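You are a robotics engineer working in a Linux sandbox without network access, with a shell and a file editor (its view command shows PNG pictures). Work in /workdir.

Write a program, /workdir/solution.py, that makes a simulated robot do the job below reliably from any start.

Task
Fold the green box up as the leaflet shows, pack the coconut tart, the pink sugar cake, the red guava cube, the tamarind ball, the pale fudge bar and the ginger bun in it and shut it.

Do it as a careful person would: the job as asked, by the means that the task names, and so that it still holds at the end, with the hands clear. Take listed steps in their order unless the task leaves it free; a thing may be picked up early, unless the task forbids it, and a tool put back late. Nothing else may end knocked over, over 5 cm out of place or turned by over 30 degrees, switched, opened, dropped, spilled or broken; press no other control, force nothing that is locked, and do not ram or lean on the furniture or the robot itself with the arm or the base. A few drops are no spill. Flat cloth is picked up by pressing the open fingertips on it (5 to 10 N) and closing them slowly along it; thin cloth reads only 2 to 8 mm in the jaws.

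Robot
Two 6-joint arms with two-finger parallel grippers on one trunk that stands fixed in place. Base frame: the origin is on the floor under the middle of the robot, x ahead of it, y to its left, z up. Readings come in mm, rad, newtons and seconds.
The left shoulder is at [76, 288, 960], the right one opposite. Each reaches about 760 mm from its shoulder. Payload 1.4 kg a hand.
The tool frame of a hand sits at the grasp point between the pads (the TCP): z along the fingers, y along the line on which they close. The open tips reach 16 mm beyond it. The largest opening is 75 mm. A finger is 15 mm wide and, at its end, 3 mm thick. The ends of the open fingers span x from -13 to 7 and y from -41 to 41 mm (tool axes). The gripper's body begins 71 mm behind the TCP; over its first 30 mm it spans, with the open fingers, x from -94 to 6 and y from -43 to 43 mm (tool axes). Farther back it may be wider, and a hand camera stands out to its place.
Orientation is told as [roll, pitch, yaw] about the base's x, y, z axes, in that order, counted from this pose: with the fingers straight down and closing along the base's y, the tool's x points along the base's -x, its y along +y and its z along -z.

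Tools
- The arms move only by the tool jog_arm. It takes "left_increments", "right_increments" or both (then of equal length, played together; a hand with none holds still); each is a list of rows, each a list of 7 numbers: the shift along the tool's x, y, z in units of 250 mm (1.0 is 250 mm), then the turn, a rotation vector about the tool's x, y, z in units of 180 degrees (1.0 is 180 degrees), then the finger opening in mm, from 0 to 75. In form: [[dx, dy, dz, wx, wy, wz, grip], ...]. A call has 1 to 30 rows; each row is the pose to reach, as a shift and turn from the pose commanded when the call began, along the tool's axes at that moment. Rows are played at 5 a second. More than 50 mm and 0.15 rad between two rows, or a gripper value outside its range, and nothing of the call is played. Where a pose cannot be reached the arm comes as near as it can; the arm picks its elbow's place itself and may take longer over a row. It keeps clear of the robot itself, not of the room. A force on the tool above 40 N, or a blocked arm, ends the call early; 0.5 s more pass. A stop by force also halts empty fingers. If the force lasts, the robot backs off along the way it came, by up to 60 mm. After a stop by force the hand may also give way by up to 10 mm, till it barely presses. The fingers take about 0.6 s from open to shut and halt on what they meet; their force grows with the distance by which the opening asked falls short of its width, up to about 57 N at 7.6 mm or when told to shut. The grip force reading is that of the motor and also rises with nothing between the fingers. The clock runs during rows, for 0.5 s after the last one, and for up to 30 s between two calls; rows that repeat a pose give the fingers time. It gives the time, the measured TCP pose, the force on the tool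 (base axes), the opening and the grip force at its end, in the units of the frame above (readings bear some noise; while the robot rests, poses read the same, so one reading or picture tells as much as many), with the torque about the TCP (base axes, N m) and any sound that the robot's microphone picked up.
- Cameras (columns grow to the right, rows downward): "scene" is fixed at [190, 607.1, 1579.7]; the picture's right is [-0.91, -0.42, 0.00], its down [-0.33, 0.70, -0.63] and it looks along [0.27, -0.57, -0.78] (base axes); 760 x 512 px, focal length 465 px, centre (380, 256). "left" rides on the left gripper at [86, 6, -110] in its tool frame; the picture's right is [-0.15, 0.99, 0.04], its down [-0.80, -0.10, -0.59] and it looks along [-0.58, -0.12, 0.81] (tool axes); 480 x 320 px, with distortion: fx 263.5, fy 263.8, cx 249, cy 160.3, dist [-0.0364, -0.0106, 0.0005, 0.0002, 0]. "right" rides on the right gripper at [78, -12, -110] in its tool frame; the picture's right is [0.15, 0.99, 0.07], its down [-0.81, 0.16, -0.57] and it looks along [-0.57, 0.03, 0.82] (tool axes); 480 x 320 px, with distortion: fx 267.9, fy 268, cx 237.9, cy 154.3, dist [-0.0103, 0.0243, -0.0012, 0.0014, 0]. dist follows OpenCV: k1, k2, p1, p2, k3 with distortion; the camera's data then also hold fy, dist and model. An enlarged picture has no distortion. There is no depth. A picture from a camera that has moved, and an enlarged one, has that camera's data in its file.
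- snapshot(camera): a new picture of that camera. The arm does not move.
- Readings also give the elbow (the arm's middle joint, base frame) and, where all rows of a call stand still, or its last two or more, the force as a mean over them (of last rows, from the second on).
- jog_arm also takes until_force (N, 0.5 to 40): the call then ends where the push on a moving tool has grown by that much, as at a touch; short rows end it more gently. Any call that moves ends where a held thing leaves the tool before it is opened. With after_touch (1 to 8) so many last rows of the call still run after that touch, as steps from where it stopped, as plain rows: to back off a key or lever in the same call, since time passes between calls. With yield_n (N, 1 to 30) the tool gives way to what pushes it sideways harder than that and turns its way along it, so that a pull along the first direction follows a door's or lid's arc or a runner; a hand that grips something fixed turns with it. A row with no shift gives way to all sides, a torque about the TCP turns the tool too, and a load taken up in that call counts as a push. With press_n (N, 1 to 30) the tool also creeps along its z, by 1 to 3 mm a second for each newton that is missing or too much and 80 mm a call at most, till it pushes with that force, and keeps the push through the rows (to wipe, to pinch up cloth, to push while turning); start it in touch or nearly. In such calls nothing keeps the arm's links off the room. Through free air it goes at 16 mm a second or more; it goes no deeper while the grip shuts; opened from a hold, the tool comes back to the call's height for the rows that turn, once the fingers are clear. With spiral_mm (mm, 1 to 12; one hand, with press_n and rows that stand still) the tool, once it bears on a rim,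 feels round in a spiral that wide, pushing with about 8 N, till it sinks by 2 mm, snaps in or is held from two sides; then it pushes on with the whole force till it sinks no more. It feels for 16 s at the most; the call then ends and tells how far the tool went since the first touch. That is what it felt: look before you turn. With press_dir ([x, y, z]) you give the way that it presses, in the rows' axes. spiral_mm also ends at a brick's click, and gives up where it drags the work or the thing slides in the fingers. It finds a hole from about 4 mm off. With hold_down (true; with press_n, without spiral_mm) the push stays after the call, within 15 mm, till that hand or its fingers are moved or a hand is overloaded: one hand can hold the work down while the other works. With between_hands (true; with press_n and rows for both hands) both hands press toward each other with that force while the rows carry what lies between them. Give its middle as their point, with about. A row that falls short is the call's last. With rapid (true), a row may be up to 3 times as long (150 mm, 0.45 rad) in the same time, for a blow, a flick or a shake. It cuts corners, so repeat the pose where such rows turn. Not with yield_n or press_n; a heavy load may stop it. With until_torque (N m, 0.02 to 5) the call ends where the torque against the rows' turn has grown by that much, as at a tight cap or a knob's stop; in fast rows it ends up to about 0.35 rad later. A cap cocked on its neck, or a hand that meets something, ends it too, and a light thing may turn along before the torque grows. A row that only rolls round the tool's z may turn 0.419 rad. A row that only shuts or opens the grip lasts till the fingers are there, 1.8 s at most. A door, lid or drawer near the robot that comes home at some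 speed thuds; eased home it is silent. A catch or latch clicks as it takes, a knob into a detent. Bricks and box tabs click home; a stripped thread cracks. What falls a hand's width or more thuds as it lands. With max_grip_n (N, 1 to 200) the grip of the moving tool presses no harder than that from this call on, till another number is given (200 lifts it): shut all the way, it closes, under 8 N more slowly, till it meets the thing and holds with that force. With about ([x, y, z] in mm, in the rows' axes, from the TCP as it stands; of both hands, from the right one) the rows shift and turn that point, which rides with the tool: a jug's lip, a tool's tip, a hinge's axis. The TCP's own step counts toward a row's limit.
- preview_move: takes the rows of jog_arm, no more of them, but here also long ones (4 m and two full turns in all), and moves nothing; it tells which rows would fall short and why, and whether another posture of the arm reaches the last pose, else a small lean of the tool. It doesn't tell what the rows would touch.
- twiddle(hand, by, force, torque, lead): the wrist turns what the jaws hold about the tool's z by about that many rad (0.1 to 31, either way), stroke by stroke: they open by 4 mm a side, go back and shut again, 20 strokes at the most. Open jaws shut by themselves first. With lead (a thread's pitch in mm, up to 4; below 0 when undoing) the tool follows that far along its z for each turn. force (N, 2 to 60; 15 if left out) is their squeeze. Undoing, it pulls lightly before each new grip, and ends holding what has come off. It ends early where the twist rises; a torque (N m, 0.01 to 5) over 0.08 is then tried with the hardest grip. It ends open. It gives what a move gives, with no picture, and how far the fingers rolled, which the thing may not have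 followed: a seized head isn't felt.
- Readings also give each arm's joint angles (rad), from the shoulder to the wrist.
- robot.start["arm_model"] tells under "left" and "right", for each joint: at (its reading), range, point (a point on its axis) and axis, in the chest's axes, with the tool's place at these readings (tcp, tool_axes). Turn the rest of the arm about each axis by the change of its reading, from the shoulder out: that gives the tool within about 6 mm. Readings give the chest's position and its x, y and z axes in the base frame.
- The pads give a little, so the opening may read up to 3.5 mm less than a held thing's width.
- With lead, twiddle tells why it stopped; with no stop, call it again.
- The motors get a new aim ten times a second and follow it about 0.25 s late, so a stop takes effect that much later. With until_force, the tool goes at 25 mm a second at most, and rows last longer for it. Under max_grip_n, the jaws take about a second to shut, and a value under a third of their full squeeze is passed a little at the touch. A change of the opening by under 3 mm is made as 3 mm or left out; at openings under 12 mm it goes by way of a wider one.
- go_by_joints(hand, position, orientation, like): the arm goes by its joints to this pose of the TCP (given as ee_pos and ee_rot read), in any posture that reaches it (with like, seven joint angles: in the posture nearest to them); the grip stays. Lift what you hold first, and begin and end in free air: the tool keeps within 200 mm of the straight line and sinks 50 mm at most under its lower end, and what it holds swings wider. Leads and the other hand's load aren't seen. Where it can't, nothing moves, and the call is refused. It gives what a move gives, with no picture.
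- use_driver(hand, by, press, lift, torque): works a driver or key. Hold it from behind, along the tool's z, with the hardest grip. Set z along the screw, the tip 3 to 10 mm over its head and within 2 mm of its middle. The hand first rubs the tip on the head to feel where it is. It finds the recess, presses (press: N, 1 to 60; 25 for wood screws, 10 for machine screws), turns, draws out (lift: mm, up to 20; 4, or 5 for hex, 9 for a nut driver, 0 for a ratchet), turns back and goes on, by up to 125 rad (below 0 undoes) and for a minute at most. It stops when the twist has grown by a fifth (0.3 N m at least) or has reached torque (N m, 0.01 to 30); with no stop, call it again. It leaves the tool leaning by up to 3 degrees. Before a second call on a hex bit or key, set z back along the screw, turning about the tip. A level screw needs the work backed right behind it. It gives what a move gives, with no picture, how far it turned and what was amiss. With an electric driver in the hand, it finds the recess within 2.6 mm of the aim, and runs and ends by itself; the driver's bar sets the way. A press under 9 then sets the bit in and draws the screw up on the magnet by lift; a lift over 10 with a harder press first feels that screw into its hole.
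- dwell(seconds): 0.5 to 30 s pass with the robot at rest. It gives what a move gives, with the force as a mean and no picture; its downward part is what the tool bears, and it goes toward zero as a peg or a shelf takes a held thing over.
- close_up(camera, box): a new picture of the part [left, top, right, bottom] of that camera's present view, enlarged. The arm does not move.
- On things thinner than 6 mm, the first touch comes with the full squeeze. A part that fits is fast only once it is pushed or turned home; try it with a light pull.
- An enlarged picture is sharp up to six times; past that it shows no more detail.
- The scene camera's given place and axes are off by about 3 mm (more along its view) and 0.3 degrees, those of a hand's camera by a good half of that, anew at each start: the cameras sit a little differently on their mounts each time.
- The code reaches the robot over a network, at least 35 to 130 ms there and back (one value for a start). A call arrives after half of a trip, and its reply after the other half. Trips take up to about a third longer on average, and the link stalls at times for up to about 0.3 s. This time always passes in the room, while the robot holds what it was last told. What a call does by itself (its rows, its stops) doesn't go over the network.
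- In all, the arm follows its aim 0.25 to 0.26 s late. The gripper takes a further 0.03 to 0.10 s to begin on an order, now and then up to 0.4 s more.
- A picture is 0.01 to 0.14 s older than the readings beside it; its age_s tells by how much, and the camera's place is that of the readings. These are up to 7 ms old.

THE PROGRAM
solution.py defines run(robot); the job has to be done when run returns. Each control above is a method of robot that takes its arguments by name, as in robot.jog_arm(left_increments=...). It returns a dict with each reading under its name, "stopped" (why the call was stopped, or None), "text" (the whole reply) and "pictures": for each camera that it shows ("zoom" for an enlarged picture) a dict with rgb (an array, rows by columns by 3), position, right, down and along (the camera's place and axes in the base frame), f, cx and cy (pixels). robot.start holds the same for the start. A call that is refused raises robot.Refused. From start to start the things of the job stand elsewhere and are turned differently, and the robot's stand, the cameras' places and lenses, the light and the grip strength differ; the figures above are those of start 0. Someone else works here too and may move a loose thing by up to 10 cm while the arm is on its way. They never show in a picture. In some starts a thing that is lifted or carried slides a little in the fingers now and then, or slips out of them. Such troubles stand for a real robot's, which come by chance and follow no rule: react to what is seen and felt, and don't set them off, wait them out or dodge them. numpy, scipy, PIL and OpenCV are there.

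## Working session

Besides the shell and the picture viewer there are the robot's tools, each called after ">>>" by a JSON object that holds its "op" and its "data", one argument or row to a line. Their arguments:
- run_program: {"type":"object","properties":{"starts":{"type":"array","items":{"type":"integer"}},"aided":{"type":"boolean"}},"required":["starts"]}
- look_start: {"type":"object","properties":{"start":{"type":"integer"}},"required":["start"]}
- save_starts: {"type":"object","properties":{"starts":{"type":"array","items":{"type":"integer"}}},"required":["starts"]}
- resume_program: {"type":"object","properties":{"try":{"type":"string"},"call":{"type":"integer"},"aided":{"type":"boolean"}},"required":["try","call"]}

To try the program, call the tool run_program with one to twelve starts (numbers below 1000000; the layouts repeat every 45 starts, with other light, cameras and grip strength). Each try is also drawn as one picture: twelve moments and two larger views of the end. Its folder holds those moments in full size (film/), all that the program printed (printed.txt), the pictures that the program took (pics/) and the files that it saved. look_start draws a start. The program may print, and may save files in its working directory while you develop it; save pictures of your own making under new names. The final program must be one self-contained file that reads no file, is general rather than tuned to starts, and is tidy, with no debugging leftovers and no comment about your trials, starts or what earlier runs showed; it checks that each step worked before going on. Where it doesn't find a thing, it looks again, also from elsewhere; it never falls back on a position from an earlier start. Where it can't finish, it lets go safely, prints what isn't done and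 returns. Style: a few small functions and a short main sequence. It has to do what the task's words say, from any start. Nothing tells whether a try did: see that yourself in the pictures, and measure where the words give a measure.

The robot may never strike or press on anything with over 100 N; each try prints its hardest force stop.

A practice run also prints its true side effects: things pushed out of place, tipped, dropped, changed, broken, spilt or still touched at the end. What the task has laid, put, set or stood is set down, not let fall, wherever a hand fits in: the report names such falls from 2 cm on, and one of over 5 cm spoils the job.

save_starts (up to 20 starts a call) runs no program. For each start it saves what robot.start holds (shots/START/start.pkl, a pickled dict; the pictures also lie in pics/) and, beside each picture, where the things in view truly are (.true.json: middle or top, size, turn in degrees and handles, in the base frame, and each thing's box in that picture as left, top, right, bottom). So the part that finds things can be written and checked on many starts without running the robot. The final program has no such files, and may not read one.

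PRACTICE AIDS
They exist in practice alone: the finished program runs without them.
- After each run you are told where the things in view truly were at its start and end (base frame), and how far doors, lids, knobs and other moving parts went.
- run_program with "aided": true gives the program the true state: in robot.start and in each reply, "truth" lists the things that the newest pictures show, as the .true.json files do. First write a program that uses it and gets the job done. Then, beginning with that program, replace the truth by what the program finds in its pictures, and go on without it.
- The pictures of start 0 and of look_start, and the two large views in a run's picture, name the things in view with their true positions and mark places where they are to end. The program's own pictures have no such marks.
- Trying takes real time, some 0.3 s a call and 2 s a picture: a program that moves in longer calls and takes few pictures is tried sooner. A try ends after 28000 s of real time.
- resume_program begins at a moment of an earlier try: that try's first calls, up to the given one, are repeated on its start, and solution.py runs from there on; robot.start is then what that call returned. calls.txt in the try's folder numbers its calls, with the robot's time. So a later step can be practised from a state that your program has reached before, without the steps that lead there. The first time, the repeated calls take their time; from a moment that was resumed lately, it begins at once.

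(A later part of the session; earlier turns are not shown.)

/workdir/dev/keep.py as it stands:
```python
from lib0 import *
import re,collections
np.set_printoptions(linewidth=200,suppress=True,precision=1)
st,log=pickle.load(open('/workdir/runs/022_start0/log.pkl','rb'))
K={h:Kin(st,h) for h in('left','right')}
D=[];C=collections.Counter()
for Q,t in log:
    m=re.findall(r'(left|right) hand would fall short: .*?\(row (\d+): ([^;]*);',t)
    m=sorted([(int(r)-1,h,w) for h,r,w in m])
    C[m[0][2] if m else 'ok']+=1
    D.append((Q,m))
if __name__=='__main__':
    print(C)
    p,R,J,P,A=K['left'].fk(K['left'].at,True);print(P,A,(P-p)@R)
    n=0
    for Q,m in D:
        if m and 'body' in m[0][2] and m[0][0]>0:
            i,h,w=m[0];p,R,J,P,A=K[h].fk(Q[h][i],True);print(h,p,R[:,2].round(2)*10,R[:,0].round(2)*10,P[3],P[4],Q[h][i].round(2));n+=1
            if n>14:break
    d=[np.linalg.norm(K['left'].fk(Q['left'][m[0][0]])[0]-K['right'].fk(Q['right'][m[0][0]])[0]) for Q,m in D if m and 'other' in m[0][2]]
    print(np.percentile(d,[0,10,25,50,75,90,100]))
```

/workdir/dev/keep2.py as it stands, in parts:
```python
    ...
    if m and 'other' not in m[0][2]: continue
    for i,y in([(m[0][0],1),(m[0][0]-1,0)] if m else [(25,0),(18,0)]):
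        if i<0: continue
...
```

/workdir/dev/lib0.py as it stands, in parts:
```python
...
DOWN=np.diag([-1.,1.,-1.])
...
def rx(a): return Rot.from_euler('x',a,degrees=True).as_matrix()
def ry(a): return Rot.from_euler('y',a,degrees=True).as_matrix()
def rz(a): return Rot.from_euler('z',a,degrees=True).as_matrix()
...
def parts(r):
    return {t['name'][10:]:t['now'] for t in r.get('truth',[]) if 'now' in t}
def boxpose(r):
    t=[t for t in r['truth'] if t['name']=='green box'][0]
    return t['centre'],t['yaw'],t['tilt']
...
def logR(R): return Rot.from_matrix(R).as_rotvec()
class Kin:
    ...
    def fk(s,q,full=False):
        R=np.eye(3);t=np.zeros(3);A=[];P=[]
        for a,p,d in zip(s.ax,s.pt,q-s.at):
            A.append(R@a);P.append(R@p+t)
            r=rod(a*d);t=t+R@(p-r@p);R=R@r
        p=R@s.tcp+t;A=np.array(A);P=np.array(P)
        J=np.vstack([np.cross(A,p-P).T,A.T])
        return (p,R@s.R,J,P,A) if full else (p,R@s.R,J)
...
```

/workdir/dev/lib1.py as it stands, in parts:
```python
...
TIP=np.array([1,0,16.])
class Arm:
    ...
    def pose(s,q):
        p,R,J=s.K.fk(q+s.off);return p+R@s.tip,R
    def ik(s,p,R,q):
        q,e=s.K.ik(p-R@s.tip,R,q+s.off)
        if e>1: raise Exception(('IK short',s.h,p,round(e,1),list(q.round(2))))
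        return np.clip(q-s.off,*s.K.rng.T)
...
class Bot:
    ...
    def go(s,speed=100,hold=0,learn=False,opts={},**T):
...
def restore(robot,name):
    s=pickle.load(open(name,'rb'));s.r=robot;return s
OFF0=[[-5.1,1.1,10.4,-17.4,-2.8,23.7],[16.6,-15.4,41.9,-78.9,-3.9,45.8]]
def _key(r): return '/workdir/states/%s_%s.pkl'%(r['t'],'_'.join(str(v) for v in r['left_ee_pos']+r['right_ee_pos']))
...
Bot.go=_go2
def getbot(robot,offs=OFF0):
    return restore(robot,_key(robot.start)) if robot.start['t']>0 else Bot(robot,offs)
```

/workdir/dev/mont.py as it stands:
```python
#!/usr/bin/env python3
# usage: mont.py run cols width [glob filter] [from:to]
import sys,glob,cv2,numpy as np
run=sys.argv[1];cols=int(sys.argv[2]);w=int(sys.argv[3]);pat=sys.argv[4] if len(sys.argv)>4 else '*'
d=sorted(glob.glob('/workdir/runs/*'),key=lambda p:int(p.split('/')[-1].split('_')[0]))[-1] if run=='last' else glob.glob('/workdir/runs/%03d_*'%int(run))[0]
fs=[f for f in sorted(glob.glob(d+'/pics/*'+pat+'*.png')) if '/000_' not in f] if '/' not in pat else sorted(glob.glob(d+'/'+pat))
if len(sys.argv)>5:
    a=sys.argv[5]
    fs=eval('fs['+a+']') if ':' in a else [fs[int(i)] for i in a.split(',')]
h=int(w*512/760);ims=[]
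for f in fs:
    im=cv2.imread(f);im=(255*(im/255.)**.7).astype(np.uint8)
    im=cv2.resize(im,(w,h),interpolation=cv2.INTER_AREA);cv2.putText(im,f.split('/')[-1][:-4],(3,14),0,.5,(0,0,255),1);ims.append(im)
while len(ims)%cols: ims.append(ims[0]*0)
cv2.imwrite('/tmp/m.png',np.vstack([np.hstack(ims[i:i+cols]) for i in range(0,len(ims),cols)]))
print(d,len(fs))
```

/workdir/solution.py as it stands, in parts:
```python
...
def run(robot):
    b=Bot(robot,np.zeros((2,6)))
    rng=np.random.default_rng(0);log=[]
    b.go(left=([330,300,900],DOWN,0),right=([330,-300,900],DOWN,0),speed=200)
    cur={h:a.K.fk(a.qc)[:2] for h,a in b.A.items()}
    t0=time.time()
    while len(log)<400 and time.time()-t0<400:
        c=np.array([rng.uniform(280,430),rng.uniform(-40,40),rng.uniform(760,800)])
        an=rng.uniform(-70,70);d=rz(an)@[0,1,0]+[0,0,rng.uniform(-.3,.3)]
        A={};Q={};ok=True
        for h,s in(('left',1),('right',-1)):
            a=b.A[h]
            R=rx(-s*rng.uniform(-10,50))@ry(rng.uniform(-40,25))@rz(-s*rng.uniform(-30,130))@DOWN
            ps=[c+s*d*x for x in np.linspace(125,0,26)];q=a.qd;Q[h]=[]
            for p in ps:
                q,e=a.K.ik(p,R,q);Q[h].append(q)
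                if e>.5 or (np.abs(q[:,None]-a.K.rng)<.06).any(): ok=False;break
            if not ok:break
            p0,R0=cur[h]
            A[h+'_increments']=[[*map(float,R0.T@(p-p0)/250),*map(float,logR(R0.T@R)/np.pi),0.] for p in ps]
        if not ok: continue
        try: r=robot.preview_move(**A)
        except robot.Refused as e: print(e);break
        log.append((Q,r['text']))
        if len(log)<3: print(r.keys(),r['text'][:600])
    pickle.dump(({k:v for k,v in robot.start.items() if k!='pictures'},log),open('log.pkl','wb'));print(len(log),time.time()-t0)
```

```bash
cd /workdir/dev; cat > keep3.py <<'E'
from keep import *
n=0
for Q,m in D:
    if m and 'other' in m[0][2] and m[0][0]>0:
        i,h,w=m[0];p,R,J,P,A=K[h].fk(Q[h][i],True);print(h,p,R[:,2].round(2)*10,R[:,0].round(2)*10,P[3],p+R@[90,0,-120],Q[h][i].round(2));n+=1
        if n>14:break
print([t for Q,t in log if 'other' in t][:2])
E
python3 keep3.py; head -3 ../runs/022_start0/calls.txt | cut -c1-300
```

```text
left [368.9  21.6 794. ] [ 5.3 -6.2 -5.8] [ 2.7  7.7 -5.8] [227.1 132.9 959.7] [329.8 165.3 812.2] [ 0.8  0.5  2.5 -0.8  1.5 -0.8]
left [361.7  18.3 788.5] [ 2.5 -0.  -9.7] [ 0.1 10.  -0. ] [ 312.   -15.6 1022.6] [332.3 108.8 904.4] [ 0.9  0.7  1.7  0.6  1.8 -0.7]
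right [330.8 -25.7 755.9] [  0.5   0.8 -10. ] [-8.4 -5.4 -0.8] [354.9 -20.4 998.9] [249.9 -84.4 867.8] [0.8 0.8 1.7 0.6 1.5 0.2]
right [385.3   6.5 765.2] [ 1.1  5.6 -8.2] [-7.1 -5.3 -4.5] [371.9 -81.1 988.6] [ 308.  -108.1  823.3] [ 0.6  0.7  1.8  0.1  1.2 -0. ]
right [326.2 -34.2 787.4] [ 2.6  7.  -6.7] [-9.6  2.3 -1.3] [ 284.5 -182.   961.6] [208.7 -97.4 855.9] [ 0.5  0.5  2.4 -0.5  1.1  0.8]
left [431.7  53.8 764.4] [ 0.1 -6.1 -8. ] [-10.    0.   -0.1] [456.2 160.8 968.8] [340.5 126.8 858.5] [0.3 0.9 1.6 0.4 1.  0.4]
left [319.4 -26.7 779.4] [-2.3 -5.8 -7.8] [-8.1  5.6 -1.7] [381.2  54.1 989.8] [274.4  93.1 857.7] [0.7 0.8 1.7 0.5 0.9 0.1]
left [390.9  15.4 795.4] [ 4.2 -1.3 -9. ] [-2.5  9.3 -2.5] [ 312.3   17.8 1023.9] [317.9 115.4 880.2] [ 0.8  0.6  1.8  0.3  1.8 -0.5]
right [391.8 -25.2 779. ] [ 6.4  0.8 -7.7] [-0.6 -9.9 -1.5] [266.1 -24.8 977.2] [ 309.7 -123.5  857.1] [ 0.9  0.7  2.  -0.1  2.  -0.7]
left [352.9  91.4 750.4] [-1.8 -0.8 -9.8] [ 0.2 10.  -0.9] [387.1  57.2 991.1] [376.  191.  860.2] [ 0.6  0.8  1.7  0.8  1.4 -1. ]
left [351.9  30.6 793.5] [-1.7 -4.2 -8.9] [ 5.   7.4 -4.4] [ 351.1   72.9 1034.9] [417.9 147.3 860.7] [ 0.7  0.6  1.9  0.6  1.1 -1.4]
left [332.1  28.6 808. ] [-2.3 -3.6 -9. ] [-4.8  8.5 -2.2] [ 389.2   53.2 1041.8] [316.3 148.5 896.7] [ 0.6  0.7  1.6  0.8  1.1 -0.5]
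right [332.3 -71.3 804.5] [ 3.1  1.7 -9.4] [ 2.  -9.7 -1.1] [ 256.5  -74.9 1035. ] [ 313.3 -179.2  906.9] [ 0.8  0.4  2.2  0.2  1.7 -0.9]
right [402.8 -59.4 764.9] [ 4.8 -0.7 -8.7] [-5.7 -7.8 -2.5] [331.2 -28.9 991.3] [ 293.3 -120.6  847.1] [ 0.8  0.7  1.8  0.3  2.  -0.2]
left [343.5  69.7 755.2] [-0.4 -1.  -9.9] [-0.1 10.  -1. ] [347.4  44.1 998.9] [347.3 171.  865.8] [ 0.7  0.7  1.8  0.6  1.5 -0.8]
["left hand would fall short: row 1, 2, 3, 4, 5, 6, 7, 8, 9, 10, 11, 12, 13, 14, 15, 16, 17, 18, 19, 20, 21, 22, 23, 24, 25, 26 (row 1: the arm would meet the robot's body; short by 85.0 mm and 0.227 rad; another posture of the arm reaches the last pose)\nright hand would fall short: row 13, 14, 15, 16, 17, 18, 19, 20, 21, 22, 23, 24, 25, 26 (row 13: the arm would meet the robot's body; short by 8.0 mm and 0.0 rad; no clear posture reaches the last pose from here; it does with the tool turned by [0.07, 0.489, 0.192] rad about the base axes)", "left hand would fall short: row 20 (row 20: the arm would meet the other arm; short by 5.0 mm and 0.0 rad; another posture of the arm reaches the last pose)\nright hand would fall short: row 1, 2, 3, 4, 5, 6, 7, 8, 9, 10, 11, 12, 13, 14 (row 1: the arm would meet the robot's body; short by 57.0 mm and 0.209 rad; another posture of the arm reaches the last pose)"]
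1 1.9 s jog_arm
2 2.0 s preview_move
3 2.1 s preview_move
```

```bash
cd /workdir; ls runs/022_start0/film; python3 dev/mont.py last 2 600 'film/*' 0,11
```

```text
00_0s.png
01_5s.png
02_5s.png
03_10s.png
04_15s.png
05_15s.png
06_20s.png
07_20s.png
08_25s.png
09_30s.png
10_30s.png
11_31s.png
/workdir/runs/022_start0 2
```

View /tmp/m.png

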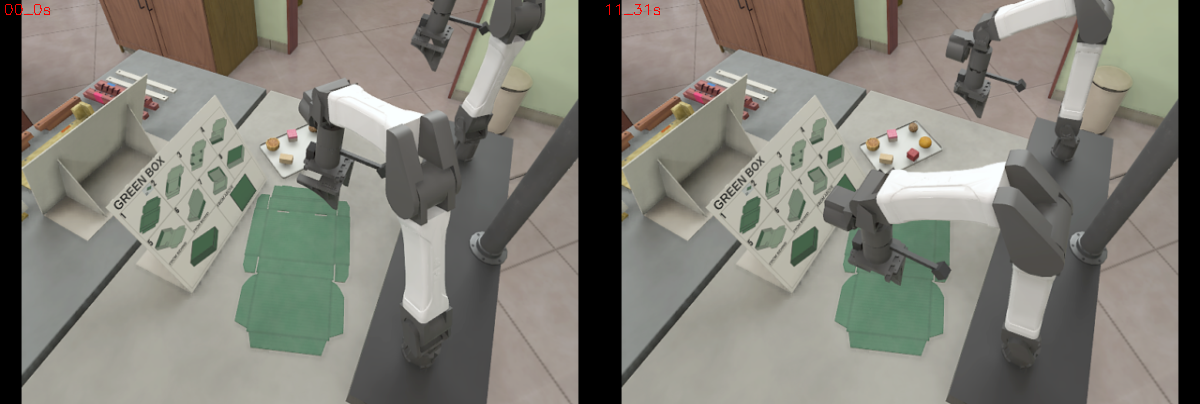

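```bash
cd /workdir; python3 - <<'E'
s=open('solution.py').read()
s=s.replace("ps=[c+s*d*x for x in np.linspace(125,0,26)]","ps=[c+s*d*x for x in np.linspace(140,0,15)]").replace("rng.uniform(280,430)","rng.uniform(330,430)").replace("len(log)<400","len(log)<300")
s=s.replace("print(r.keys(),r['text'][:600])","print(r['text'][:400])")
open('solution.py','w').write(s)
E
```

```text
(no output)
```

>>> {"op": "run_program", "data": {
  "starts": [0],
  "aided": true
}}

```text
start 0: the program ran to its end; ended at 21 s after 301 calls; force stops 0; side effects: none; picture: runs/023_start0/film.png
truly, at the start (base frame, mm): green box middle [428.0, 93.0, 738.0], turned 19.0 degrees; coconut tart middle [664.0, -187.0, 751.0], turned -24.0 degrees; green box inside top [427.0, 95.0, 739.0], turned 19.0 degrees; pink sugar cake middle [620.0, -255.0, 752.0], turned -53.0 degrees; red guava cube middle [514.0, -202.0, 752.0], turned 165.0 degrees; tamarind ball middle [566.0, -325.0, 753.0], turned 88.0 degrees; pale fudge bar middle [590.0, -146.0, 750.0], turned -166.0 degrees; ginger bun middle [499.0, -278.0, 752.0], turned 173.0 degrees; green box left side middle [307.0, 51.0, 738.0], turned to 0.0 degrees (shut 90.0, open 0.0); green box left back ear middle [273.0, 149.0, 738.0], turned to 0.0 degrees (shut 90.0, open 0.0); green box left front ear middle [341.0, -48.0, 738.0], turned to 0.0 degrees (shut 90.0, open 0.0); green box back wall middle [394.0, 191.0, 738.0], turned to -0.0 degrees (shut 90.0, open 0.0); green box front wall middle [462.0, -4.0, 738.0], turned to -0.0 degrees (shut 90.0, open 0.0); green box wall top middle [470.0, -28.0, 738.0], turned to -0.0 degrees (shut 90.0, open 0.0); green box left lid wing middle [249.0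, 248.0, 738.0], turned to 0.0 degrees (shut 90.0, open 0.0); green box inner wall middle [478.0, -51.0, 738.0], turned to 0.0 degrees (shut 90.0, open 0.0)
truly, at the end (base frame, mm): green box middle [428.0, 93.0, 738.0], turned 19.0 degrees; coconut tart middle [664.0, -187.0, 751.0], turned -24.0 degrees; green box inside top [427.0, 95.0, 739.0], turned 19.0 degrees; pink sugar cake middle [620.0, -255.0, 752.0], turned -53.0 degrees; red guava cube middle [514.0, -202.0, 752.0], turned 165.0 degrees; tamarind ball middle [566.0, -325.0, 753.0], turned 88.0 degrees; pale fudge bar middle [590.0, -146.0, 750.0], turned -166.0 degrees; ginger bun middle [499.0, -278.0, 752.0], turned 173.0 degrees; green box lid middle [362.0, 284.0, 738.0], turned to 0.0 degrees (shut 90.0, open 0.0); green box lid flap middle [331.0, 372.0, 738.0], turned to 0.0 degrees (shut 90.0, open 0.0); green box left lid wing middle [249.0, 248.0, 738.0], turned to 0.0 degrees (shut 90.0, open 0.0); green box back wall middle [394.0, 191.0, 738.0], turned to -0.0 degrees (shut 90.0, open 0.0); green box right lid wing middle [473.0, 325.0, 738.0], turned to 0.0 degrees (shut 90.0, open 0.0); green box left back ear middle [273.0, 149.0, 738.0], turned to 0.0 degrees (shut 90.0, open 0.0); green box right back ear middle [515.0, 232.0, 738.0], turned to 0.0 degrees (shut 90.0, open 0.0); green box left front ear middle [341.0, -48.0, 738.0], turned to 0.0 degrees (shut 90.0, open 0.0)
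truly, parts that move: green box left side turns from 90 (shut) to 0 (open) degrees: 0 at the start, 0 to 0 on the way, 0 at the end; green box left back ear turns from 90 (shut) to 0 (open) degrees: 0 at the start, 0 to 0 on the way, 0 at the end; green box left front ear turns from 90 (shut) to 0 (open) degrees: 0 at the start, 0 to 0 on the way, 0 at the end; green box back wall turns from 90 (shut) to 0 (open) degrees: -0 at the start, -0 to -0 on the way, -0 at the end; green box front wall turns from 90 (shut) to 0 (open) degrees: -0 at the start, -0 to -0 on the way, -0 at the end; green box wall top turns from 90 (shut) to 0 (open) degrees: -0 at the start, -0 to -0 on the way, -0 at the end; green box left lid wing turns from 90 (shut) to 0 (open) degrees: 0 at the start, 0 to 0 on the way, 0 at the end; green box inner wall turns from 90 (shut) to 0 (open) degrees: 0 at the start, 0 to 0 on the way, 0 at the end
left hand would fall short: row 7, 8, 9 (row 7: the arm would meet the other arm; short by 8.0 mm and 0.0 rad; another posture of the arm reaches the last pose)
right hand would fall short: row 8, 9 (row 8: the arm would meet the other arm; short by 10.0 mm and 0.0 rad; another posture of the arm reaches the last pose)
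left hand would fall short: row 1, 2, 3, 4, 5, 6 (row 1: the arm would meet the robot's body; short by 60.0 mm and 0.175 rad; another posture of the arm reaches the last pose)
300 66.99864220619202
```

```bash
cd /workdir/dev; sed -i 's/022_start0/023_start0/' keep.py; sed -i 's/\[(25,0),(18,0)\]/[(14,0)]/' keep2.py; python3 keep.py | sed -n '1p;$p'; python3 keep2.py
```

```text
Counter({'ok': 159, 'the arm would meet the other arm': 97, "the arm would meet the robot's body": 44})
[  0.   20.1  40.4 100.2 140.5 183.2 242.7]
{'upper': np.float64(55.0), 'fore': np.float64(10.0), 'wrist': np.float64(25.0), 'motor': np.float64(10.0), 'rail': np.float64(12.0), 'tip': np.float64(0.0), 'fing': np.float64(3.0), 'stalk': np.float64(-109.0), 'cam': np.float64(23.0)} 3681.896447301435
[-20. -17. -12. -11.  -6.  -6.  -5.  -5.  -2.  -1.  -1.  -0.  -0.  -0.   0.   0.   0.   1.   1.   2.   3.   3.   4.   9.   9.  10.  10.  10.  10.  11.  13.  13.  13.  13.  13.  13.  13.  14.  14.
  14.  15.  16.  16.  17.  17.  17.  18.  19.  19.  20.  21.  23.  24.  25.  26.  27.  28.  30.  32.  33.  34.  34.  35.  36.  38.  39.  40.  42.  42.  43.  43.  44.  46.  46.  46.  48.  51.  51.
  51.  53.  53.  58.  59.  62.  62.  64.  64.  74.  74.  76.  78.  80.  81.  86.  87.  89.  90.] [-39. -38. -32. -29. -27. -23. -23. -20. -20. -20. -20. -20. -19. -19. -19. -19. -18. -17. -17. -17. -17. -17. -17. -17. -16. -15. -15. -14. -14. -14. -13. -13. -13. -13. -13. -12. -12. -11. -11.
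 -11. -10. -10. -10. -10.  -9.  -9.  -9.  -9.  -8.  -8.  -8.  -7.  -7.  -7.  -6.  -6.  -6.  -5.  -4.  -4.]
Counter({('rail', 'rail'): 40, ('tip', 'tip'): 12, ('rail', 'cam'): 6, ('wrist', 'rail'): 6, ('rail', 'motor'): 5, ('fing', 'rail'): 5, ('wrist', 'wrist'): 5, ('rail', 'wrist'): 4, ('cam', 'rail'): 4, ('rail', 'fing'): 3, ('cam', 'cam'): 2, ('wrist', 'cam'): 2, ('cam', 'wrist'): 1, ('motor', 'rail'): 1, ('cam', 'motor'): 1})
```

```bash
cd /workdir; cat > solution.py <<'E'
import sys,os
sys.path.insert(0,'/workdir/dev')
from lib1 import *
def run(robot):
    b=Bot(robot,np.zeros((2,6)))
    rng=np.random.default_rng(0);log=[]
    b.go(right=([400,-300,900],DOWN,0),speed=200)
    for RL in(rx(-30)@DOWN,rz(-90)@DOWN,rx(-25)@rz(-70)@DOWN,rz(-30)@DOWN):
        b.go(left=([390,20,800],RL,0),speed=200)
        L=b.A['left'];a=b.A['right'];p0,R0=a.K.fk(a.qc)[:2];n=0
        while n<60:
            c=np.array([390,20,800])+rng.uniform(-1,1,3)*[60,0,40]
            d=rz(rng.uniform(-70,50))@[0,-1,0]
            R=rx(rng.uniform(-10,50))@ry(rng.uniform(-40,25))@rz(rng.uniform(-30,130))@DOWN
            ps=[c+d*x for x in np.linspace(252,0,22)];q=a.qd;Q={'left':[L.qc]*22,'right':[]};ok=True
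            for p in ps:
                q,e=a.K.ik(p,R,q);Q['right'].append(q)
                if e>.5 or (np.abs(q[:,None]-a.K.rng)<.06).any(): ok=False;break
            if not ok: continue
            r=robot.preview_move(right_increments=[[*map(float,R0.T@(p-p0)/250),*map(float,logR(R0.T@R)/np.pi),0.] for p in ps])
            log.append((Q,r['text']));n+=1
    pickle.dump(({k:v for k,v in robot.start.items() if k!='pictures'},log),open('log.pkl','wb'))
E
```

```text
(no output)
```

>>> {"op": "run_program", "data": {
  "starts": [0],
  "aided": true
}}

```text
start 0: the program ran to its end; ended at 26 s after 245 calls; force stops 0; side effects: none; picture: runs/024_start0/film.png
truly, at the start (base frame, mm): green box middle [428.0, 93.0, 738.0], turned 19.0 degrees; coconut tart middle [664.0, -187.0, 751.0], turned -24.0 degrees; green box inside top [427.0, 95.0, 739.0], turned 19.0 degrees; pink sugar cake middle [620.0, -255.0, 752.0], turned -53.0 degrees; red guava cube middle [514.0, -202.0, 752.0], turned 165.0 degrees; tamarind ball middle [566.0, -325.0, 753.0], turned 88.0 degrees; pale fudge bar middle [590.0, -146.0, 750.0], turned -166.0 degrees; ginger bun middle [499.0, -278.0, 752.0], turned 173.0 degrees; green box left side middle [307.0, 51.0, 738.0], turned to 0.0 degrees (shut 90.0, open 0.0); green box left back ear middle [273.0, 149.0, 738.0], turned to 0.0 degrees (shut 90.0, open 0.0); green box left front ear middle [341.0, -48.0, 738.0], turned to 0.0 degrees (shut 90.0, open 0.0); green box back wall middle [394.0, 191.0, 738.0], turned to -0.0 degrees (shut 90.0, open 0.0); green box front wall middle [462.0, -4.0, 738.0], turned to -0.0 degrees (shut 90.0, open 0.0); green box wall top middle [470.0, -28.0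, 738.0], turned to -0.0 degrees (shut 90.0, open 0.0); green box left lid wing middle [249.0, 248.0, 738.0], turned to 0.0 degrees (shut 90.0, open 0.0); green box inner wall middle [478.0, -51.0, 738.0], turned to 0.0 degrees (shut 90.0, open 0.0)
truly, at the end (base frame, mm): green box middle [428.0, 93.0, 738.0], turned 19.0 degrees; coconut tart middle [664.0, -187.0, 751.0], turned -24.0 degrees; green box inside top [427.0, 95.0, 739.0], turned 19.0 degrees; pink sugar cake middle [620.0, -255.0, 752.0], turned -53.0 degrees; red guava cube middle [514.0, -202.0, 752.0], turned 165.0 degrees; tamarind ball middle [566.0, -325.0, 753.0], turned 88.0 degrees; pale fudge bar middle [590.0, -146.0, 750.0], turned -166.0 degrees; ginger bun middle [499.0, -278.0, 752.0], turned 173.0 degrees; green box front wall middle [462.0, -4.0, 738.0], turned to -0.0 degrees (shut 90.0, open 0.0); green box left front ear middle [341.0, -48.0, 738.0], turned to 0.0 degrees (shut 90.0, open 0.0); green box left side middle [307.0, 51.0, 738.0], turned to 0.0 degrees (shut 90.0, open 0.0); green box wall top middle [470.0, -28.0, 738.0], turned to -0.0 degrees (shut 90.0, open 0.0); green box inner wall middle [478.0, -51.0, 738.0], turned to 0.0 degrees (shut 90.0, open 0.0); green box back wall middle [394.0, 191.0, 738.0], turned to -0.0 degrees (shut 90.0, open 0.0); green box left back ear middle [273.0, 149.0, 738.0], turned to 0.0 degrees (shut 90.0, open 0.0); green box right front ear middle [583.0, 36.0, 738.0], turned to 0.0 degrees (shut 90.0, open 0.0)
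truly, parts that move: green box left side turns from 90 (shut) to 0 (open) degrees: 0 at the start, 0 to 0 on the way, 0 at the end; green box left back ear turns from 90 (shut) to 0 (open) degrees: 0 at the start, 0 to 0 on the way, 0 at the end; green box left front ear turns from 90 (shut) to 0 (open) degrees: 0 at the start, 0 to 0 on the way, 0 at the end; green box back wall turns from 90 (shut) to 0 (open) degrees: -0 at the start, -0 to -0 on the way, -0 at the end; green box front wall turns from 90 (shut) to 0 (open) degrees: -0 at the start, -0 to -0 on the way, -0 at the end; green box wall top turns from 90 (shut) to 0 (open) degrees: -0 at the start, -0 to -0 on the way, -0 at the end; green box left lid wing turns from 90 (shut) to 0 (open) degrees: 0 at the start, 0 to 0 on the way, 0 at the end; green box inner wall turns from 90 (shut) to 0 (open) degrees: 0 at the start, 0 to 0 on the way, 0 at the end
```

```bash
cd /workdir/dev; sed -i 's/023_start0/024_start0/' keep.py; sed -i 's/\[(14,0)\]/[(21,0)]/' keep2.py; python3 keep.py | sed -n '1p;$p'; python3 keep2.py
```

```text
Counter({'the arm would meet the other arm': 143, "the arm would meet the robot's body": 52, 'ok': 45})
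[ 17.3  39.2  65.2 103.  147.9 186.3 249.9]
{'upper': np.float64(65.0), 'fore': np.float64(18.0), 'wrist': np.float64(66.0), 'motor': np.float64(37.0), 'rail': np.float64(-27.0), 'tip': np.float64(-59.0), 'fing': np.float64(-38.0), 'stalk': np.float64(6.0), 'cam': np.float64(10.0)} 747.1717611102633
[-31. -31. -30. -25. -21. -21. -20. -19. -18. -18. -17. -17. -17. -16. -16. -15. -15. -14. -14. -14. -13. -13. -13. -12. -12. -12. -12. -12. -12. -12. -11. -11. -11. -11. -10. -10. -10. -10. -10.
 -10. -10. -10. -10.  -9.  -9.  -9.  -9.  -9.  -9.  -9.  -9.  -8.  -8.  -8.  -8.  -8.  -7.  -7.  -7.  -7.  -6.  -6.  -6.  -6.  -6.  -5.  -5.  -5.  -5.  -5.  -4.  -4.  -4.  -4.  -4.  -4.  -4.  -3.
  -3.  -3.  -3.  -3.  -3.  -3.  -2.  -2.  -2.  -2.  -1.  -1.  -1.  -1.  -1.  -0.  -0.  -0.  -0.  -0.   0.   0.   0.   0.   0.   1.   1.   1.   1.   2.   2.   2.   3.   4.   4.   4.   4.   4.   4.
   4.   5.   5.   5.   5.   6.   7.   7.   7.   8.   8.  10.  10.  12.  14.  14.  15.  16.  17.  18.  20.  23.  25.  26.  34.  44.] [-38. -27. -24. -21. -20. -19. -18. -14. -13. -10. -10.  -9.  -9.  -9.  -9.  -8.  -7.  -6.  -6.  -6.  -6.  -6.  -5.  -5.  -5.  -5.  -4.  -4.  -3.  -3.  -3.  -3.  -2.  -2.  -2.  -2.  -2.  -2.  -1.
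  -0.  -0.  -0.  -0.  -0.  -0.   0.   0.   1.   1.   1.   1.   1.   1.   1.   1.   2.   2.   2.   2.   2.]
Counter({('wrist', 'wrist'): 113, ('motor', 'wrist'): 10, ('motor', 'motor'): 9, ('cam', 'wrist'): 6, ('wrist', 'motor'): 3, ('stalk', 'motor'): 1, ('cam', 'motor'): 1})
```

```bash
cd /workdir; cat > solution.py <<'E'
import sys,os
sys.path.insert(0,'/workdir/dev')
from lib1 import *
def run(robot):
    b=getbot(robot)
    B=rz(19.1);O=np.array([428,93,736.3])
    W=lambda x,y,z:O+B@np.array([x,y,z])
    a=b.A['right']
    def st(tag):
        r=robot.snapshot(camera='right');c,y,t=boxpose(r)
        p,R=a.pose(a.q)
        print(tag,B.T@(p-O),B.T@b.last['right_force'],B.T@b.last['left_force'],parts(r).get('left side'),(B.T@(c-O)),y,t)
        return c,y
    RL=B@rx(-40)@rz(-20)@DOWN
    b.go(left=[(W(-40,0,100),RL,0),(W(-40,0,15),RL)],learn=True);b.go(left=(W(-40,0,3),),speed=20)
    P=20
    b.go(left=(None,None,None,(0,0,-P)),hold=3)
    T=lambda t:B@ry(t)@rx(10)@rz(90)@DOWN
    out=-np.sign(T(0)[:,1]@B[:,0]);G=60
    a.tip=TIP+[5,out*G/2,0]
    N=16;R=T(-8)
    b.go(right=[(W(-160,-80,120),R,G),(W(-160,0,60),R),(W(-158,0,10),R)],learn=True)
    b.go(right=[(W(-154,0,0),R,G,B@[0,0,-1]),(W(-149,0,0),R,G,B@[4,0,-1])],speed=15,hold=2)
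    b.go(right=(W(-149,0,0),R,G,B@[N,0,-2]),left=(None,None,None,B@[-N/2,0,-P]),hold=4);st(0)
    for an,N,r in((12,16,42.5),(25,16,42.5),(40,15,42.5),(55,12,42.5),(70,8,40),(85,4,36)):
        c,s=np.cos(np.radians(an)),np.sin(np.radians(an))
        b.go(right=(W(-106.5-r*c,0,r*s),R,G,B@(N*np.array([c,0,-s])+5*np.array([s,0,c]))),speed=15,hold=1);st(an)
    for x,z in[(-140,30),(-107,30),(-140,25)]:
        b.go(right=(W(x,0,z),R,G),speed=30,hold=2);st((x,z))
    robot.dwell(seconds=10);st('10s')
    b.go(right=(W(-100,0,25),R,G),speed=30,hold=2);st('in')
    robot.dwell(seconds=10);st('10s')
    b.go(right=(W(-140,0,25),R,G),speed=30,hold=2);st('out')
E
```

```text
(no output)
```

>>> {"op": "run_program", "data": {
  "starts": [0],
  "aided": true
}}

```text
start 0: the program ran to its end; ended at 58 s after 34 calls; force stops 0; side effects: sweet box is still touched; picture: runs/025_start0/film.png
truly, at the start (base frame, mm): green box middle [428.0, 93.0, 738.0], turned 19.0 degrees; coconut tart middle [664.0, -187.0, 751.0], turned -24.0 degrees; green box inside top [427.0, 95.0, 739.0], turned 19.0 degrees; pink sugar cake middle [620.0, -255.0, 752.0], turned -53.0 degrees; red guava cube middle [514.0, -202.0, 752.0], turned 165.0 degrees; tamarind ball middle [566.0, -325.0, 753.0], turned 88.0 degrees; pale fudge bar middle [590.0, -146.0, 750.0], turned -166.0 degrees; ginger bun middle [499.0, -278.0, 752.0], turned 173.0 degrees; green box left side middle [307.0, 51.0, 738.0], turned to 0.0 degrees (shut 90.0, open 0.0); green box left back ear middle [273.0, 149.0, 738.0], turned to 0.0 degrees (shut 90.0, open 0.0); green box left front ear middle [341.0, -48.0, 738.0], turned to 0.0 degrees (shut 90.0, open 0.0); green box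 back wall middle [394.0, 191.0, 738.0], turned to -0.0 degrees (shut 90.0, open 0.0); green box front wall middle [462.0, -4.0, 738.0], turned to -0.0 degrees (shut 90.0, open 0.0); green box wall top middle [470.0, -28.0, 738.0], turned to -0.0 degrees (shut 90.0, open 0.0); green box left lid wing middle [249.0, 248.0, 738.0], turned to 0.0 degrees (shut 90.0, open 0.0); green box inner wall middle [478.0, -51.0, 738.0], turned to 0.0 degrees (shut 90.0, open 0.0)
truly, at the end (base frame, mm): green box middle [428.0, 90.0, 738.0], turned 19.0 degrees; coconut tart middle [664.0, -187.0, 751.0], turned -24.0 degrees; green box inside top [427.0, 92.0, 739.0], turned 19.0 degrees; pink sugar cake middle [620.0, -255.0, 752.0], turned -53.0 degrees; red guava cube middle [514.0, -202.0, 752.0], turned 165.0 degrees; tamarind ball middle [566.0, -325.0, 753.0], turned 88.0 degrees; pale fudge bar middle [590.0, -146.0, 750.0], turned -166.0 degrees; ginger bun middle [499.0, -278.0, 752.0], turned 173.0 degrees; green box left side middle [307.0, 48.0, 738.0], turned to 0.0 degrees (shut 90.0, open 0.0); green box back wall middle [394.0, 188.0, 738.0], turned to 0.0 degrees (shut 90.0, open 0.0); green box left back ear middle [273.0, 145.0, 738.0], turned to 0.0 degrees (shut 90.0, open 0.0); green box left front ear middle [342.0, -51.0, 738.0], turned to 0.0 degrees (shut 90.0, open 0.0); green box front wall middle [462.0, -7.0, 738.0], turned to 0.0 degrees (shut 90.0, open 0.0); green box wall top middle [470.0, -31.0, 738.0], turned to -0.0 degrees (shut 90.0, open 0.0); green box right side middle [549.0, 132.0, 738.0], turned to 0.0 degrees (shut 90.0, open 0.0); green box inner wall middle [478.0, -54.0, 738.0], turned to -0.0 degrees (shut 90.0, open 0.0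)
truly, parts that move: green box left side turns from 90 (shut) to 0 (open) degrees: 0 at the start, 0 to 0 on the way, 0 at the end; green box left back ear turns from 90 (shut) to 0 (open) degrees: 0 at the start, 0 to 0 on the way, 0 at the end; green box left front ear turns from 90 (shut) to 0 (open) degrees: 0 at the start, 0 to 0 on the way, 0 at the end; green box back wall turns from 90 (shut) to 0 (open) degrees: -0 at the start, -0 to -0 on the way, 0 at the end; green box front wall turns from 90 (shut) to 0 (open) degrees: -0 at the start, -0 to -0 on the way, 0 at the end; green box wall top turns from 90 (shut) to 0 (open) degrees: -0 at the start, -0 to -0 on the way, -0 at the end; green box left lid wing turns from 90 (shut) to 0 (open) degrees: 0 at the start, 0 to 0 on the way, 0 at the end; green box inner wall turns from 90 (shut) to 0 (open) degrees: 0 at the start, 0 to 0 on the way, -0 at the end
>> left hand out of reach, approached as far as the arm can: row 3 (row 3: the arm would meet the other arm; short by 3.0 mm and 0.017 rad)
0 [-105.7  -16.    11.8] [-11.7  -2.6  -0.7] [ 7.3  7.9 28.7] 0.0 [0.  0.  1.7] 19.0 0
12 [-56.8 -10.7  60.7] [-0.9 -0.7 -2.1] [ 6.2  8.8 28.5] 0.0 [0.  0.  1.7] 19.0 0
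25 [-59.1 -12.5  60. ] [-2.5 -0.8 -1.7] [ 5.8  7.7 28. ] 0.0 [-0.3 -0.9  1.7] 19.0 0
40 [-66.  -16.7  60.1] [-5.5 -3.  -0.1] [ 5.8  8.  28.1] 0.0 [-0.3 -0.9  1.7] 19.0 0
55 [-85.4 -18.7  38.3] [-7.5 -4.7  1.2] [ 4.7  7.5 27.3] 0.0 [-0.3 -0.9  1.7] 19.0 0
70 [-92.7 -15.1  35.6] [-7.8 -4.7  1.5] [ 5.9  8.5 27.8] 0.0 [-0.3 -0.9  1.7] 19.0 0
85 [-88.5 -10.2  35.2] [-7.7 -4.9  0.5] [ 6.1  7.1 28.1] 0.0 [-0.3 -0.9  1.7] 19.0 0
(-140, 30) [-135.6   -4.1   28.4] [ 7.5  4.4 -1.7] [ 4.8  6.4 28. ] 0.0 [-0.3 -0.9  1.7] 19.0 0
(-107, 30) [-116.2   -0.2   33. ] [-9.6 -4.4  2.6] [ 5.1  8.  27.4] 0.0 [-0.3 -0.9  1.7] 19.0 0
(-140, 25) [-141.    -1.    21.5] [ 6.   3.2 -1.6] [ 5.1  6.6 27.1] 0.0 [-0.7 -1.9  1.7] 19.0 0
10s [-141.    -1.    21.5] [ 6.   3.2 -1.6] [ 5.1  6.6 27.1] 0.0 [-0.7 -1.9  1.7] 19.0 0
>> right hand out of reach, approached as far as the arm can: row 7 (row 7: the arm would meet the other arm; short by 3.0 mm and 0.0 rad)
in [-117.4   -1.2   30.1] [-11.4  -6.    4.8] [ 6.3  7.5 26.2] 0.0 [-0.7 -1.9  1.7] 19.0 0
10s [-117.4   -1.2   30.1] [-11.4  -6.    4.8] [ 6.3  7.5 26.2] 0.0 [-1.  -2.8  1.7] 19.0 0
out [-143.     1.3   21.7] [ 7.9  4.5 -2.2] [ 5.3  6.6 25.9] 0.0 [-1.  -2.8  1.7] 19.0 0
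```

```bash
cd /workdir; cat > solution.py <<'E'
import sys,os
sys.path.insert(0,'/workdir/dev')
from lib1 import *
def run(robot):
    b=getbot(robot)
    B=rz(19.1);O=np.array([428,93,736.3])
    W=lambda x,y,z:O+B@np.array([x,y,z])
    a=b.A['left']
    def st(tag):
        r=robot.snapshot(camera='left');c,y,t=boxpose(r)
        p,R=a.pose(a.q)
        print(tag,B.T@(p-O),round(np.degrees(np.arcsin(R[2,1])),1),B.T@b.last['left_force'],b.last['left_gripper_width'],b.last['left_grasp_force'],parts(r).get('left side'),(B.T@(c-O)),t)
        return c,y
    s=-1
    T=lambda t:B@ry(-s*t)@rz(-90)@DOWN
    out=np.sign((T(0)[:,1]@B[:,0])*s)
    G,P=15,24
    a.tip=TIP+[0,out*37.5,0]
    b.go(left=[(W(s*158,0,60),T(-6),75),(W(s*159,0,12),T(-6))],learn=True)
    b.go(left=[(W(s*157,0,0),T(-6),75,[0,0,-2]),(W(s*150,0,0),T(-6),75,B@[-s*1,0,-2])],speed=20,hold=2)
    a.tip=TIP.copy()
    b.go(left=(W(s*112,0,1.5),T(-3.2),75,[0,0,-P]),speed=20,hold=3)
    for ts in((7,13,18),(8,16,24,32)):
        a.g=0
        b.go(left=(None,None,0,[0,0,-P]),hold=6,opts=dict(max_grip_n=G));st('shut')
        a.tip=TIP+[0,-out*b.last['left_gripper_width']/2,0];p=a.pose(a.qd)[0]
        for t in ts:
            G+=.5
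            a.tip=TIP+[0,-out*b.last['left_gripper_width']/2,0]
            b.go(left=(p,T(t),0,[0,0,-P]),speed=25,hold=1,opts=dict(max_grip_n=G));st(t)
            if b.last['left_gripper_width']<20:break
        a.g=75;G=13
        b.go(left=(None,None,75,[0,0,-3]),hold=3)
        b.go(left=(a.pose(a.qd)[0]+[0,0,20],None,75));c,y=st('up')
        O[:2]=c[:2];B=rz(y)
        a.tip=TIP.copy()
        b.go(left=[(W(s*117,0,35),T(-3.2),75),(W(s*117,0,10),T(-3.2),75)])
        b.go(left=(W(s*115,0,1.5),T(-3.2),75,[0,0,-P]),speed=20,hold=3)
    b.go(left=(W(s*115,0,6),T(-3.2),75),speed=20)
    b.go(left=[(W(s*124,0,20),T(-30),60),(W(s*130,0,8),T(-35),15),(W(s*130,0,4),T(-35),0)],speed=25,hold=5,opts=dict(max_grip_n=200));st('pinch')
E
```

```text
(no output)
```

>>> {"op": "run_program", "data": {
  "starts": [0],
  "aided": true
}}

```text
start 0: the program ran to its end; ended at 53 s after 34 calls; force stops 0; side effects: sweet box left side is still touched; picture: runs/026_start0/film.png
truly, at the start (base frame, mm): green box middle [428.0, 93.0, 738.0], turned 19.0 degrees; coconut tart middle [664.0, -187.0, 751.0], turned -24.0 degrees; green box inside top [427.0, 95.0, 739.0], turned 19.0 degrees; pink sugar cake middle [620.0, -255.0, 752.0], turned -53.0 degrees; red guava cube middle [514.0, -202.0, 752.0], turned 165.0 degrees; tamarind ball middle [566.0, -325.0, 753.0], turned 88.0 degrees; pale fudge bar middle [590.0, -146.0, 750.0], turned -166.0 degrees; ginger bun middle [499.0, -278.0, 752.0], turned 173.0 degrees; green box left side middle [307.0, 51.0, 738.0], turned to 0.0 degrees (shut 90.0, open 0.0); green box left back ear middle [273.0, 149.0, 738.0], turned to 0.0 degrees (shut 90.0, open 0.0); green box left front ear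 middle [341.0, -48.0, 738.0], turned to 0.0 degrees (shut 90.0, open 0.0); green box back wall middle [394.0, 191.0, 738.0], turned to -0.0 degrees (shut 90.0, open 0.0); green box front wall middle [462.0, -4.0, 738.0], turned to -0.0 degrees (shut 90.0, open 0.0); green box wall top middle [470.0, -28.0, 738.0], turned to -0.0 degrees (shut 90.0, open 0.0); green box left lid wing middle [249.0, 248.0, 738.0], turned to 0.0 degrees (shut 90.0, open 0.0); green box inner wall middle [478.0, -51.0, 738.0], turned to 0.0 degrees (shut 90.0, open 0.0)
truly, at the end (base frame, mm): green box middle [444.0, 101.0, 738.0], turned 19.0 degrees; coconut tart middle [664.0, -187.0, 751.0], turned -24.0 degrees; green box inside top [444.0, 102.0, 739.0], turned 19.0 degrees; pink sugar cake middle [620.0, -255.0, 752.0], turned -53.0 degrees; red guava cube middle [514.0, -202.0, 752.0], turned 165.0 degrees; tamarind ball middle [566.0, -325.0, 753.0], turned 88.0 degrees; pale fudge bar middle [590.0, -146.0, 750.0], turned -166.0 degrees; ginger bun middle [499.0, -278.0, 752.0], turned 173.0 degrees; green box left side middle [330.0, 60.0, 754.0], turned to 46.5 degrees (shut 90.0, open 0.0); green box left back ear middle [296.0, 157.0, 753.0], turned to 0.0 degrees (shut 90.0, open 0.0); green box left front ear middle [365.0, -39.0, 753.0], turned to -0.0 degrees (shut 90.0, open 0.0); green box back wall middle [410.0, 198.0, 738.0], turned to 0.0 degrees (shut 90.0, open 0.0); green box front wall middle [479.0, 3.0, 738.0], turned to 0.1 degrees (shut 90.0, open 0.0); green box wall top middle [487.0, -20.0, 738.0], turned to -0.0 degrees (shut 90.0, open 0.0); green box left lid wing middle [265.0, 254.0, 738.0], turned to 0.0 degrees (shut 90.0, open 0.0); green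 box inner wall middle [495.0, -43.0, 738.0], turned to -0.0 degrees (shut 90.0, open 0.0)
truly, parts that move: green box left side turns from 90 (shut) to 0 (open) degrees: 0 at the start, 0 to 48.3 on the way, 46.5 at the end; green box left back ear turns from 90 (shut) to 0 (open) degrees: 0 at the start, 0 to 0 on the way, 0 at the end; green box left front ear turns from 90 (shut) to 0 (open) degrees: 0 at the start, 0 to 0 on the way, -0 at the end; green box back wall turns from 90 (shut) to 0 (open) degrees: -0 at the start, -0 to -0 on the way, 0 at the end; green box front wall turns from 90 (shut) to 0 (open) degrees: -0 at the start, -0 to 0.1 on the way, 0.1 at the end; green box wall top turns from 90 (shut) to 0 (open) degrees: -0 at the start, -0 to -0 on the way, -0 at the end; green box left lid wing turns from 90 (shut) to 0 (open) degrees: 0 at the start, 0 to 0 on the way, 0 at the end; green box inner wall turns from 90 (shut) to 0 (open) degrees: 0 at the start, 0 to 0 on the way, -0 at the end
shut [-115.6    6.8   -1.4] 1.2 [-1.2  0.5 25.3] 71.9 10.6 0.0 [0.3 0.9 1.7] 0
7 [-78.    7.6  -0.6] -6.5 [-2.9  0.5 24.5] 71.3 13.9 13.0 [0.3 0.9 1.7] 0
13 [-77.4   7.9  -0.6] -12.9 [-1.6 -0.4 24.1] 70.0 13.7 24.2 [0.3 0.9 1.7] 0
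18 [-82.1   9.3  -1.9] -19.6 [ 1.4 -3.1 21.7] 60.7 6.6 31.5 [0.3 0.9 1.7] 0
up [-78.7  -0.4  23.3] -19.6 [-1.5  0.6 -2.1] 74.8 0.1 11.2 [0.3 0.9 1.7] 0
shut [-123.3    8.9   -2.6] 1.5 [-0.9 -1.2 27.1] 62.3 10.4 11.2 [-4.4 -0.6  1.7] 0
8 [-90.4   6.5  -0.9] -9.4 [-3.5  0.7 24.8] 60.5 10.5 28.1 [-4.4 -0.6  1.7] 0
16 [-93.3   7.   -1.3] -18.4 [-1.3  1.8 22.2] 53.2 7.5 39.0 [-3.2  0.   1.7] 0
24 [-100.9    8.3   -2.8] -28.5 [-1.8 -3.2 19.8] 39.4 14.7 39.5 [0.  0.  1.7] 0
32 [-106.     9.1    0.6] -37.2 [-5.5 -1.4 19.4] 38.5 9.6 48.3 [0.3 0.9 1.7] 0
up [-93.3   0.8  25.4] -34.9 [ 1.2 -1.9 -1.8] 75.0 0.1 17.1 [9.2 2.1 1.7] 0
pinch [-121.1    1.6   22.4] 40.8 [-2.2  2.3  9.3] 2.2 57.0 46.5 [ 8.2 -0.9  1.7] 0
```

```bash
cd /workdir; cat > solution.py <<'E'
import sys,os
sys.path.insert(0,'/workdir/dev')
from lib1 import *
def run(robot):
    b=getbot(robot)
    B=rz(19.1);O=np.array([444,101,736.3])
    W=lambda x,y,z:O+B@np.array([x,y,z])
    a=b.A['left']
    def st(tag):
        r=robot.snapshot(camera='left');c,y,t=boxpose(r)
        p,R=a.pose(a.q)
        print(tag,B.T@(p-O),round(np.degrees(np.arcsin(R[2,1])),1),B.T@b.last['left_force'],b.last['left_gripper_width'],parts(r).get('left side'),(B.T@(c-O)),t)
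        return c,y
    s=-1
    T=lambda t:B@ry(-s*t)@rz(-90)@DOWN
    P=lambda al,r,g:(W(-106.5-r*np.cos(np.radians(al)),0,r*np.sin(np.radians(al))),T(al-90),g,[0,0,-2*(g==0)])
    for al in(70,90,110,130):
        b.go(left=[P(al-10,27,0),P(al,27,0)],speed=40,hold=2);st(al)
        b.go(left=P(al,27,60),speed=40,hold=2)
        b.go(left=P(50,27,50),speed=60,hold=2);st('free')
        b.go(left=P(50,24,0),speed=40,hold=4)
    b.go(left=[P(90,27,0),P(130,27,0)],speed=40,hold=2);robot.dwell(seconds=20);st('20s')
    b.go(left=P(130,27,60),speed=40,hold=2)
    b.go(left=P(55,27,50),speed=60,hold=2);st('free')
    robot.dwell(seconds=15);st('15s')
E
```

```text
(no output)
```

>>> {"op": "resume_program", "data": {
  "try": "026_start0",
  "call": 33,
  "aided": true
}}

```text
start 0: the program crashed; ended at 53 s after 0 calls; force stops 0; side effects: sweet box left side is still touched; picture: runs/027_start0/film.png
truly, at the start (base frame, mm): green box middle [428.0, 93.0, 738.0], turned 19.0 degrees; coconut tart middle [664.0, -187.0, 751.0], turned -24.0 degrees; green box inside top [427.0, 95.0, 739.0], turned 19.0 degrees; pink sugar cake middle [620.0, -255.0, 752.0], turned -53.0 degrees; red guava cube middle [514.0, -202.0, 752.0], turned 165.0 degrees; tamarind ball middle [566.0, -325.0, 753.0], turned 88.0 degrees; pale fudge bar middle [590.0, -146.0, 750.0], turned -166.0 degrees; ginger bun middle [499.0, -278.0, 752.0], turned 173.0 degrees; green box left side middle [307.0, 51.0, 738.0], turned to 0.0 degrees (shut 90.0, open 0.0); green box left back ear middle [273.0, 149.0, 738.0], turned to 0.0 degrees (shut 90.0, open 0.0); green box left front ear middle [341.0, -48.0, 738.0], turned to 0.0 degrees (shut 90.0, open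 0.0); green box back wall middle [394.0, 191.0, 738.0], turned to -0.0 degrees (shut 90.0, open 0.0); green box front wall middle [462.0, -4.0, 738.0], turned to -0.0 degrees (shut 90.0, open 0.0); green box wall top middle [470.0, -28.0, 738.0], turned to -0.0 degrees (shut 90.0, open 0.0); green box left lid wing middle [249.0, 248.0, 738.0], turned to 0.0 degrees (shut 90.0, open 0.0); green box inner wall middle [478.0, -51.0, 738.0], turned to 0.0 degrees (shut 90.0, open 0.0)
truly, at the end (base frame, mm): green box middle [444.0, 101.0, 738.0], turned 19.0 degrees; coconut tart middle [664.0, -187.0, 751.0], turned -24.0 degrees; green box inside top [444.0, 102.0, 739.0], turned 19.0 degrees; pink sugar cake middle [620.0, -255.0, 752.0], turned -53.0 degrees; red guava cube middle [514.0, -202.0, 752.0], turned 165.0 degrees; tamarind ball middle [566.0, -325.0, 753.0], turned 88.0 degrees; pale fudge bar middle [590.0, -146.0, 750.0], turned -166.0 degrees; ginger bun middle [499.0, -278.0, 752.0], turned 173.0 degrees; green box left side middle [330.0, 60.0, 754.0], turned to 46.5 degrees (shut 90.0, open 0.0); green box left back ear middle [296.0, 157.0, 753.0], turned to 0.0 degrees (shut 90.0, open 0.0); green box left front ear middle [365.0, -39.0, 753.0], turned to -0.0 degrees (shut 90.0, open 0.0); green box back wall middle [410.0, 198.0, 738.0], turned to 0.0 degrees (shut 90.0, open 0.0); green box front wall middle [479.0, 3.0, 738.0], turned to 0.1 degrees (shut 90.0, open 0.0); green box wall top middle [487.0, -20.0, 738.0], turned to -0.0 degrees (shut 90.0, open 0.0); green box left lid wing middle [265.0, 254.0, 738.0], turned to 0.0 degrees (shut 90.0, open 0.0); green box inner wall middle [495.0, -43.0, 738.0], turned to -0.0 degrees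 (shut 90.0, open 0.0)
truly, parts that move: green box left side turns from 90 (shut) to 0 (open) degrees: 0 at the start, 0 to 48.3 on the way, 46.5 at the end; green box left back ear turns from 90 (shut) to 0 (open) degrees: 0 at the start, 0 to 0 on the way, 0 at the end; green box left front ear turns from 90 (shut) to 0 (open) degrees: 0 at the start, 0 to 0 on the way, -0 at the end; green box back wall turns from 90 (shut) to 0 (open) degrees: -0 at the start, -0 to -0 on the way, 0 at the end; green box front wall turns from 90 (shut) to 0 (open) degrees: -0 at the start, -0 to 0.1 on the way, 0.1 at the end; green box wall top turns from 90 (shut) to 0 (open) degrees: -0 at the start, -0 to -0 on the way, -0 at the end; green box left lid wing turns from 90 (shut) to 0 (open) degrees: 0 at the start, 0 to 0 on the way, 0 at the end; green box inner wall turns from 90 (shut) to 0 (open) degrees: 0 at the start, 0 to 0 on the way, -0 at the end
Traceback (most recent call last):
  File "solution.py", line 5, in run
    b=getbot(robot)
  File "/workdir/dev/lib1.py", line 76, in getbot
    return restore(robot,_key(robot.start)) if robot.start['t']>0 else Bot(robot,offs)
           ~~~~~~~^^^^^^^^^^^^^^^^^^^^^^^^^
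  File "/workdir/dev/lib1.py", line 68, in restore
    s=pickle.load(open(name,'rb'));s.r=robot;return s
                  ~~~~^^^^^^^^^^^
FileNotFoundError: [Errno 2] No such file or directory: '/workdir/states/52.9_312.2_53.0_774.1_219.8_-504.0_995.3.pkl'
```

```bash
cd /workdir; ls -t states | head -2; tail -3 runs/026_start0/calls.txt; python3 - <<'E'
s=open('dev/lib1.py').read()
s=s[:s.index('def getbot')]+'''def getbot(robot,offs=OFF0):
    if robot.start['t']==0: return Bot(robot,offs)
    v=lambda f:np.array(os.path.basename(f)[:-4].split('_'),float)
    k=v(_key(robot.start));f=min(os.listdir('/workdir/states'),key=lambda f:np.abs(v(f)-k).sum());print('state off',np.abs(v(f)-k).sum().round(1))
    return restore(robot,'/workdir/states/'+f)
'''
open('dev/lib1.py','w').write(s)
E
```

```text
52.9_312.2_53.0_773.9_219.8_-504.0_995.3.pkl
47.3_324.6_61.8_757.4_219.8_-504.0_995.3.pkl
32 47.3 s jog_arm
33 52.9 s jog_arm
34 52.9 s snapshot
```

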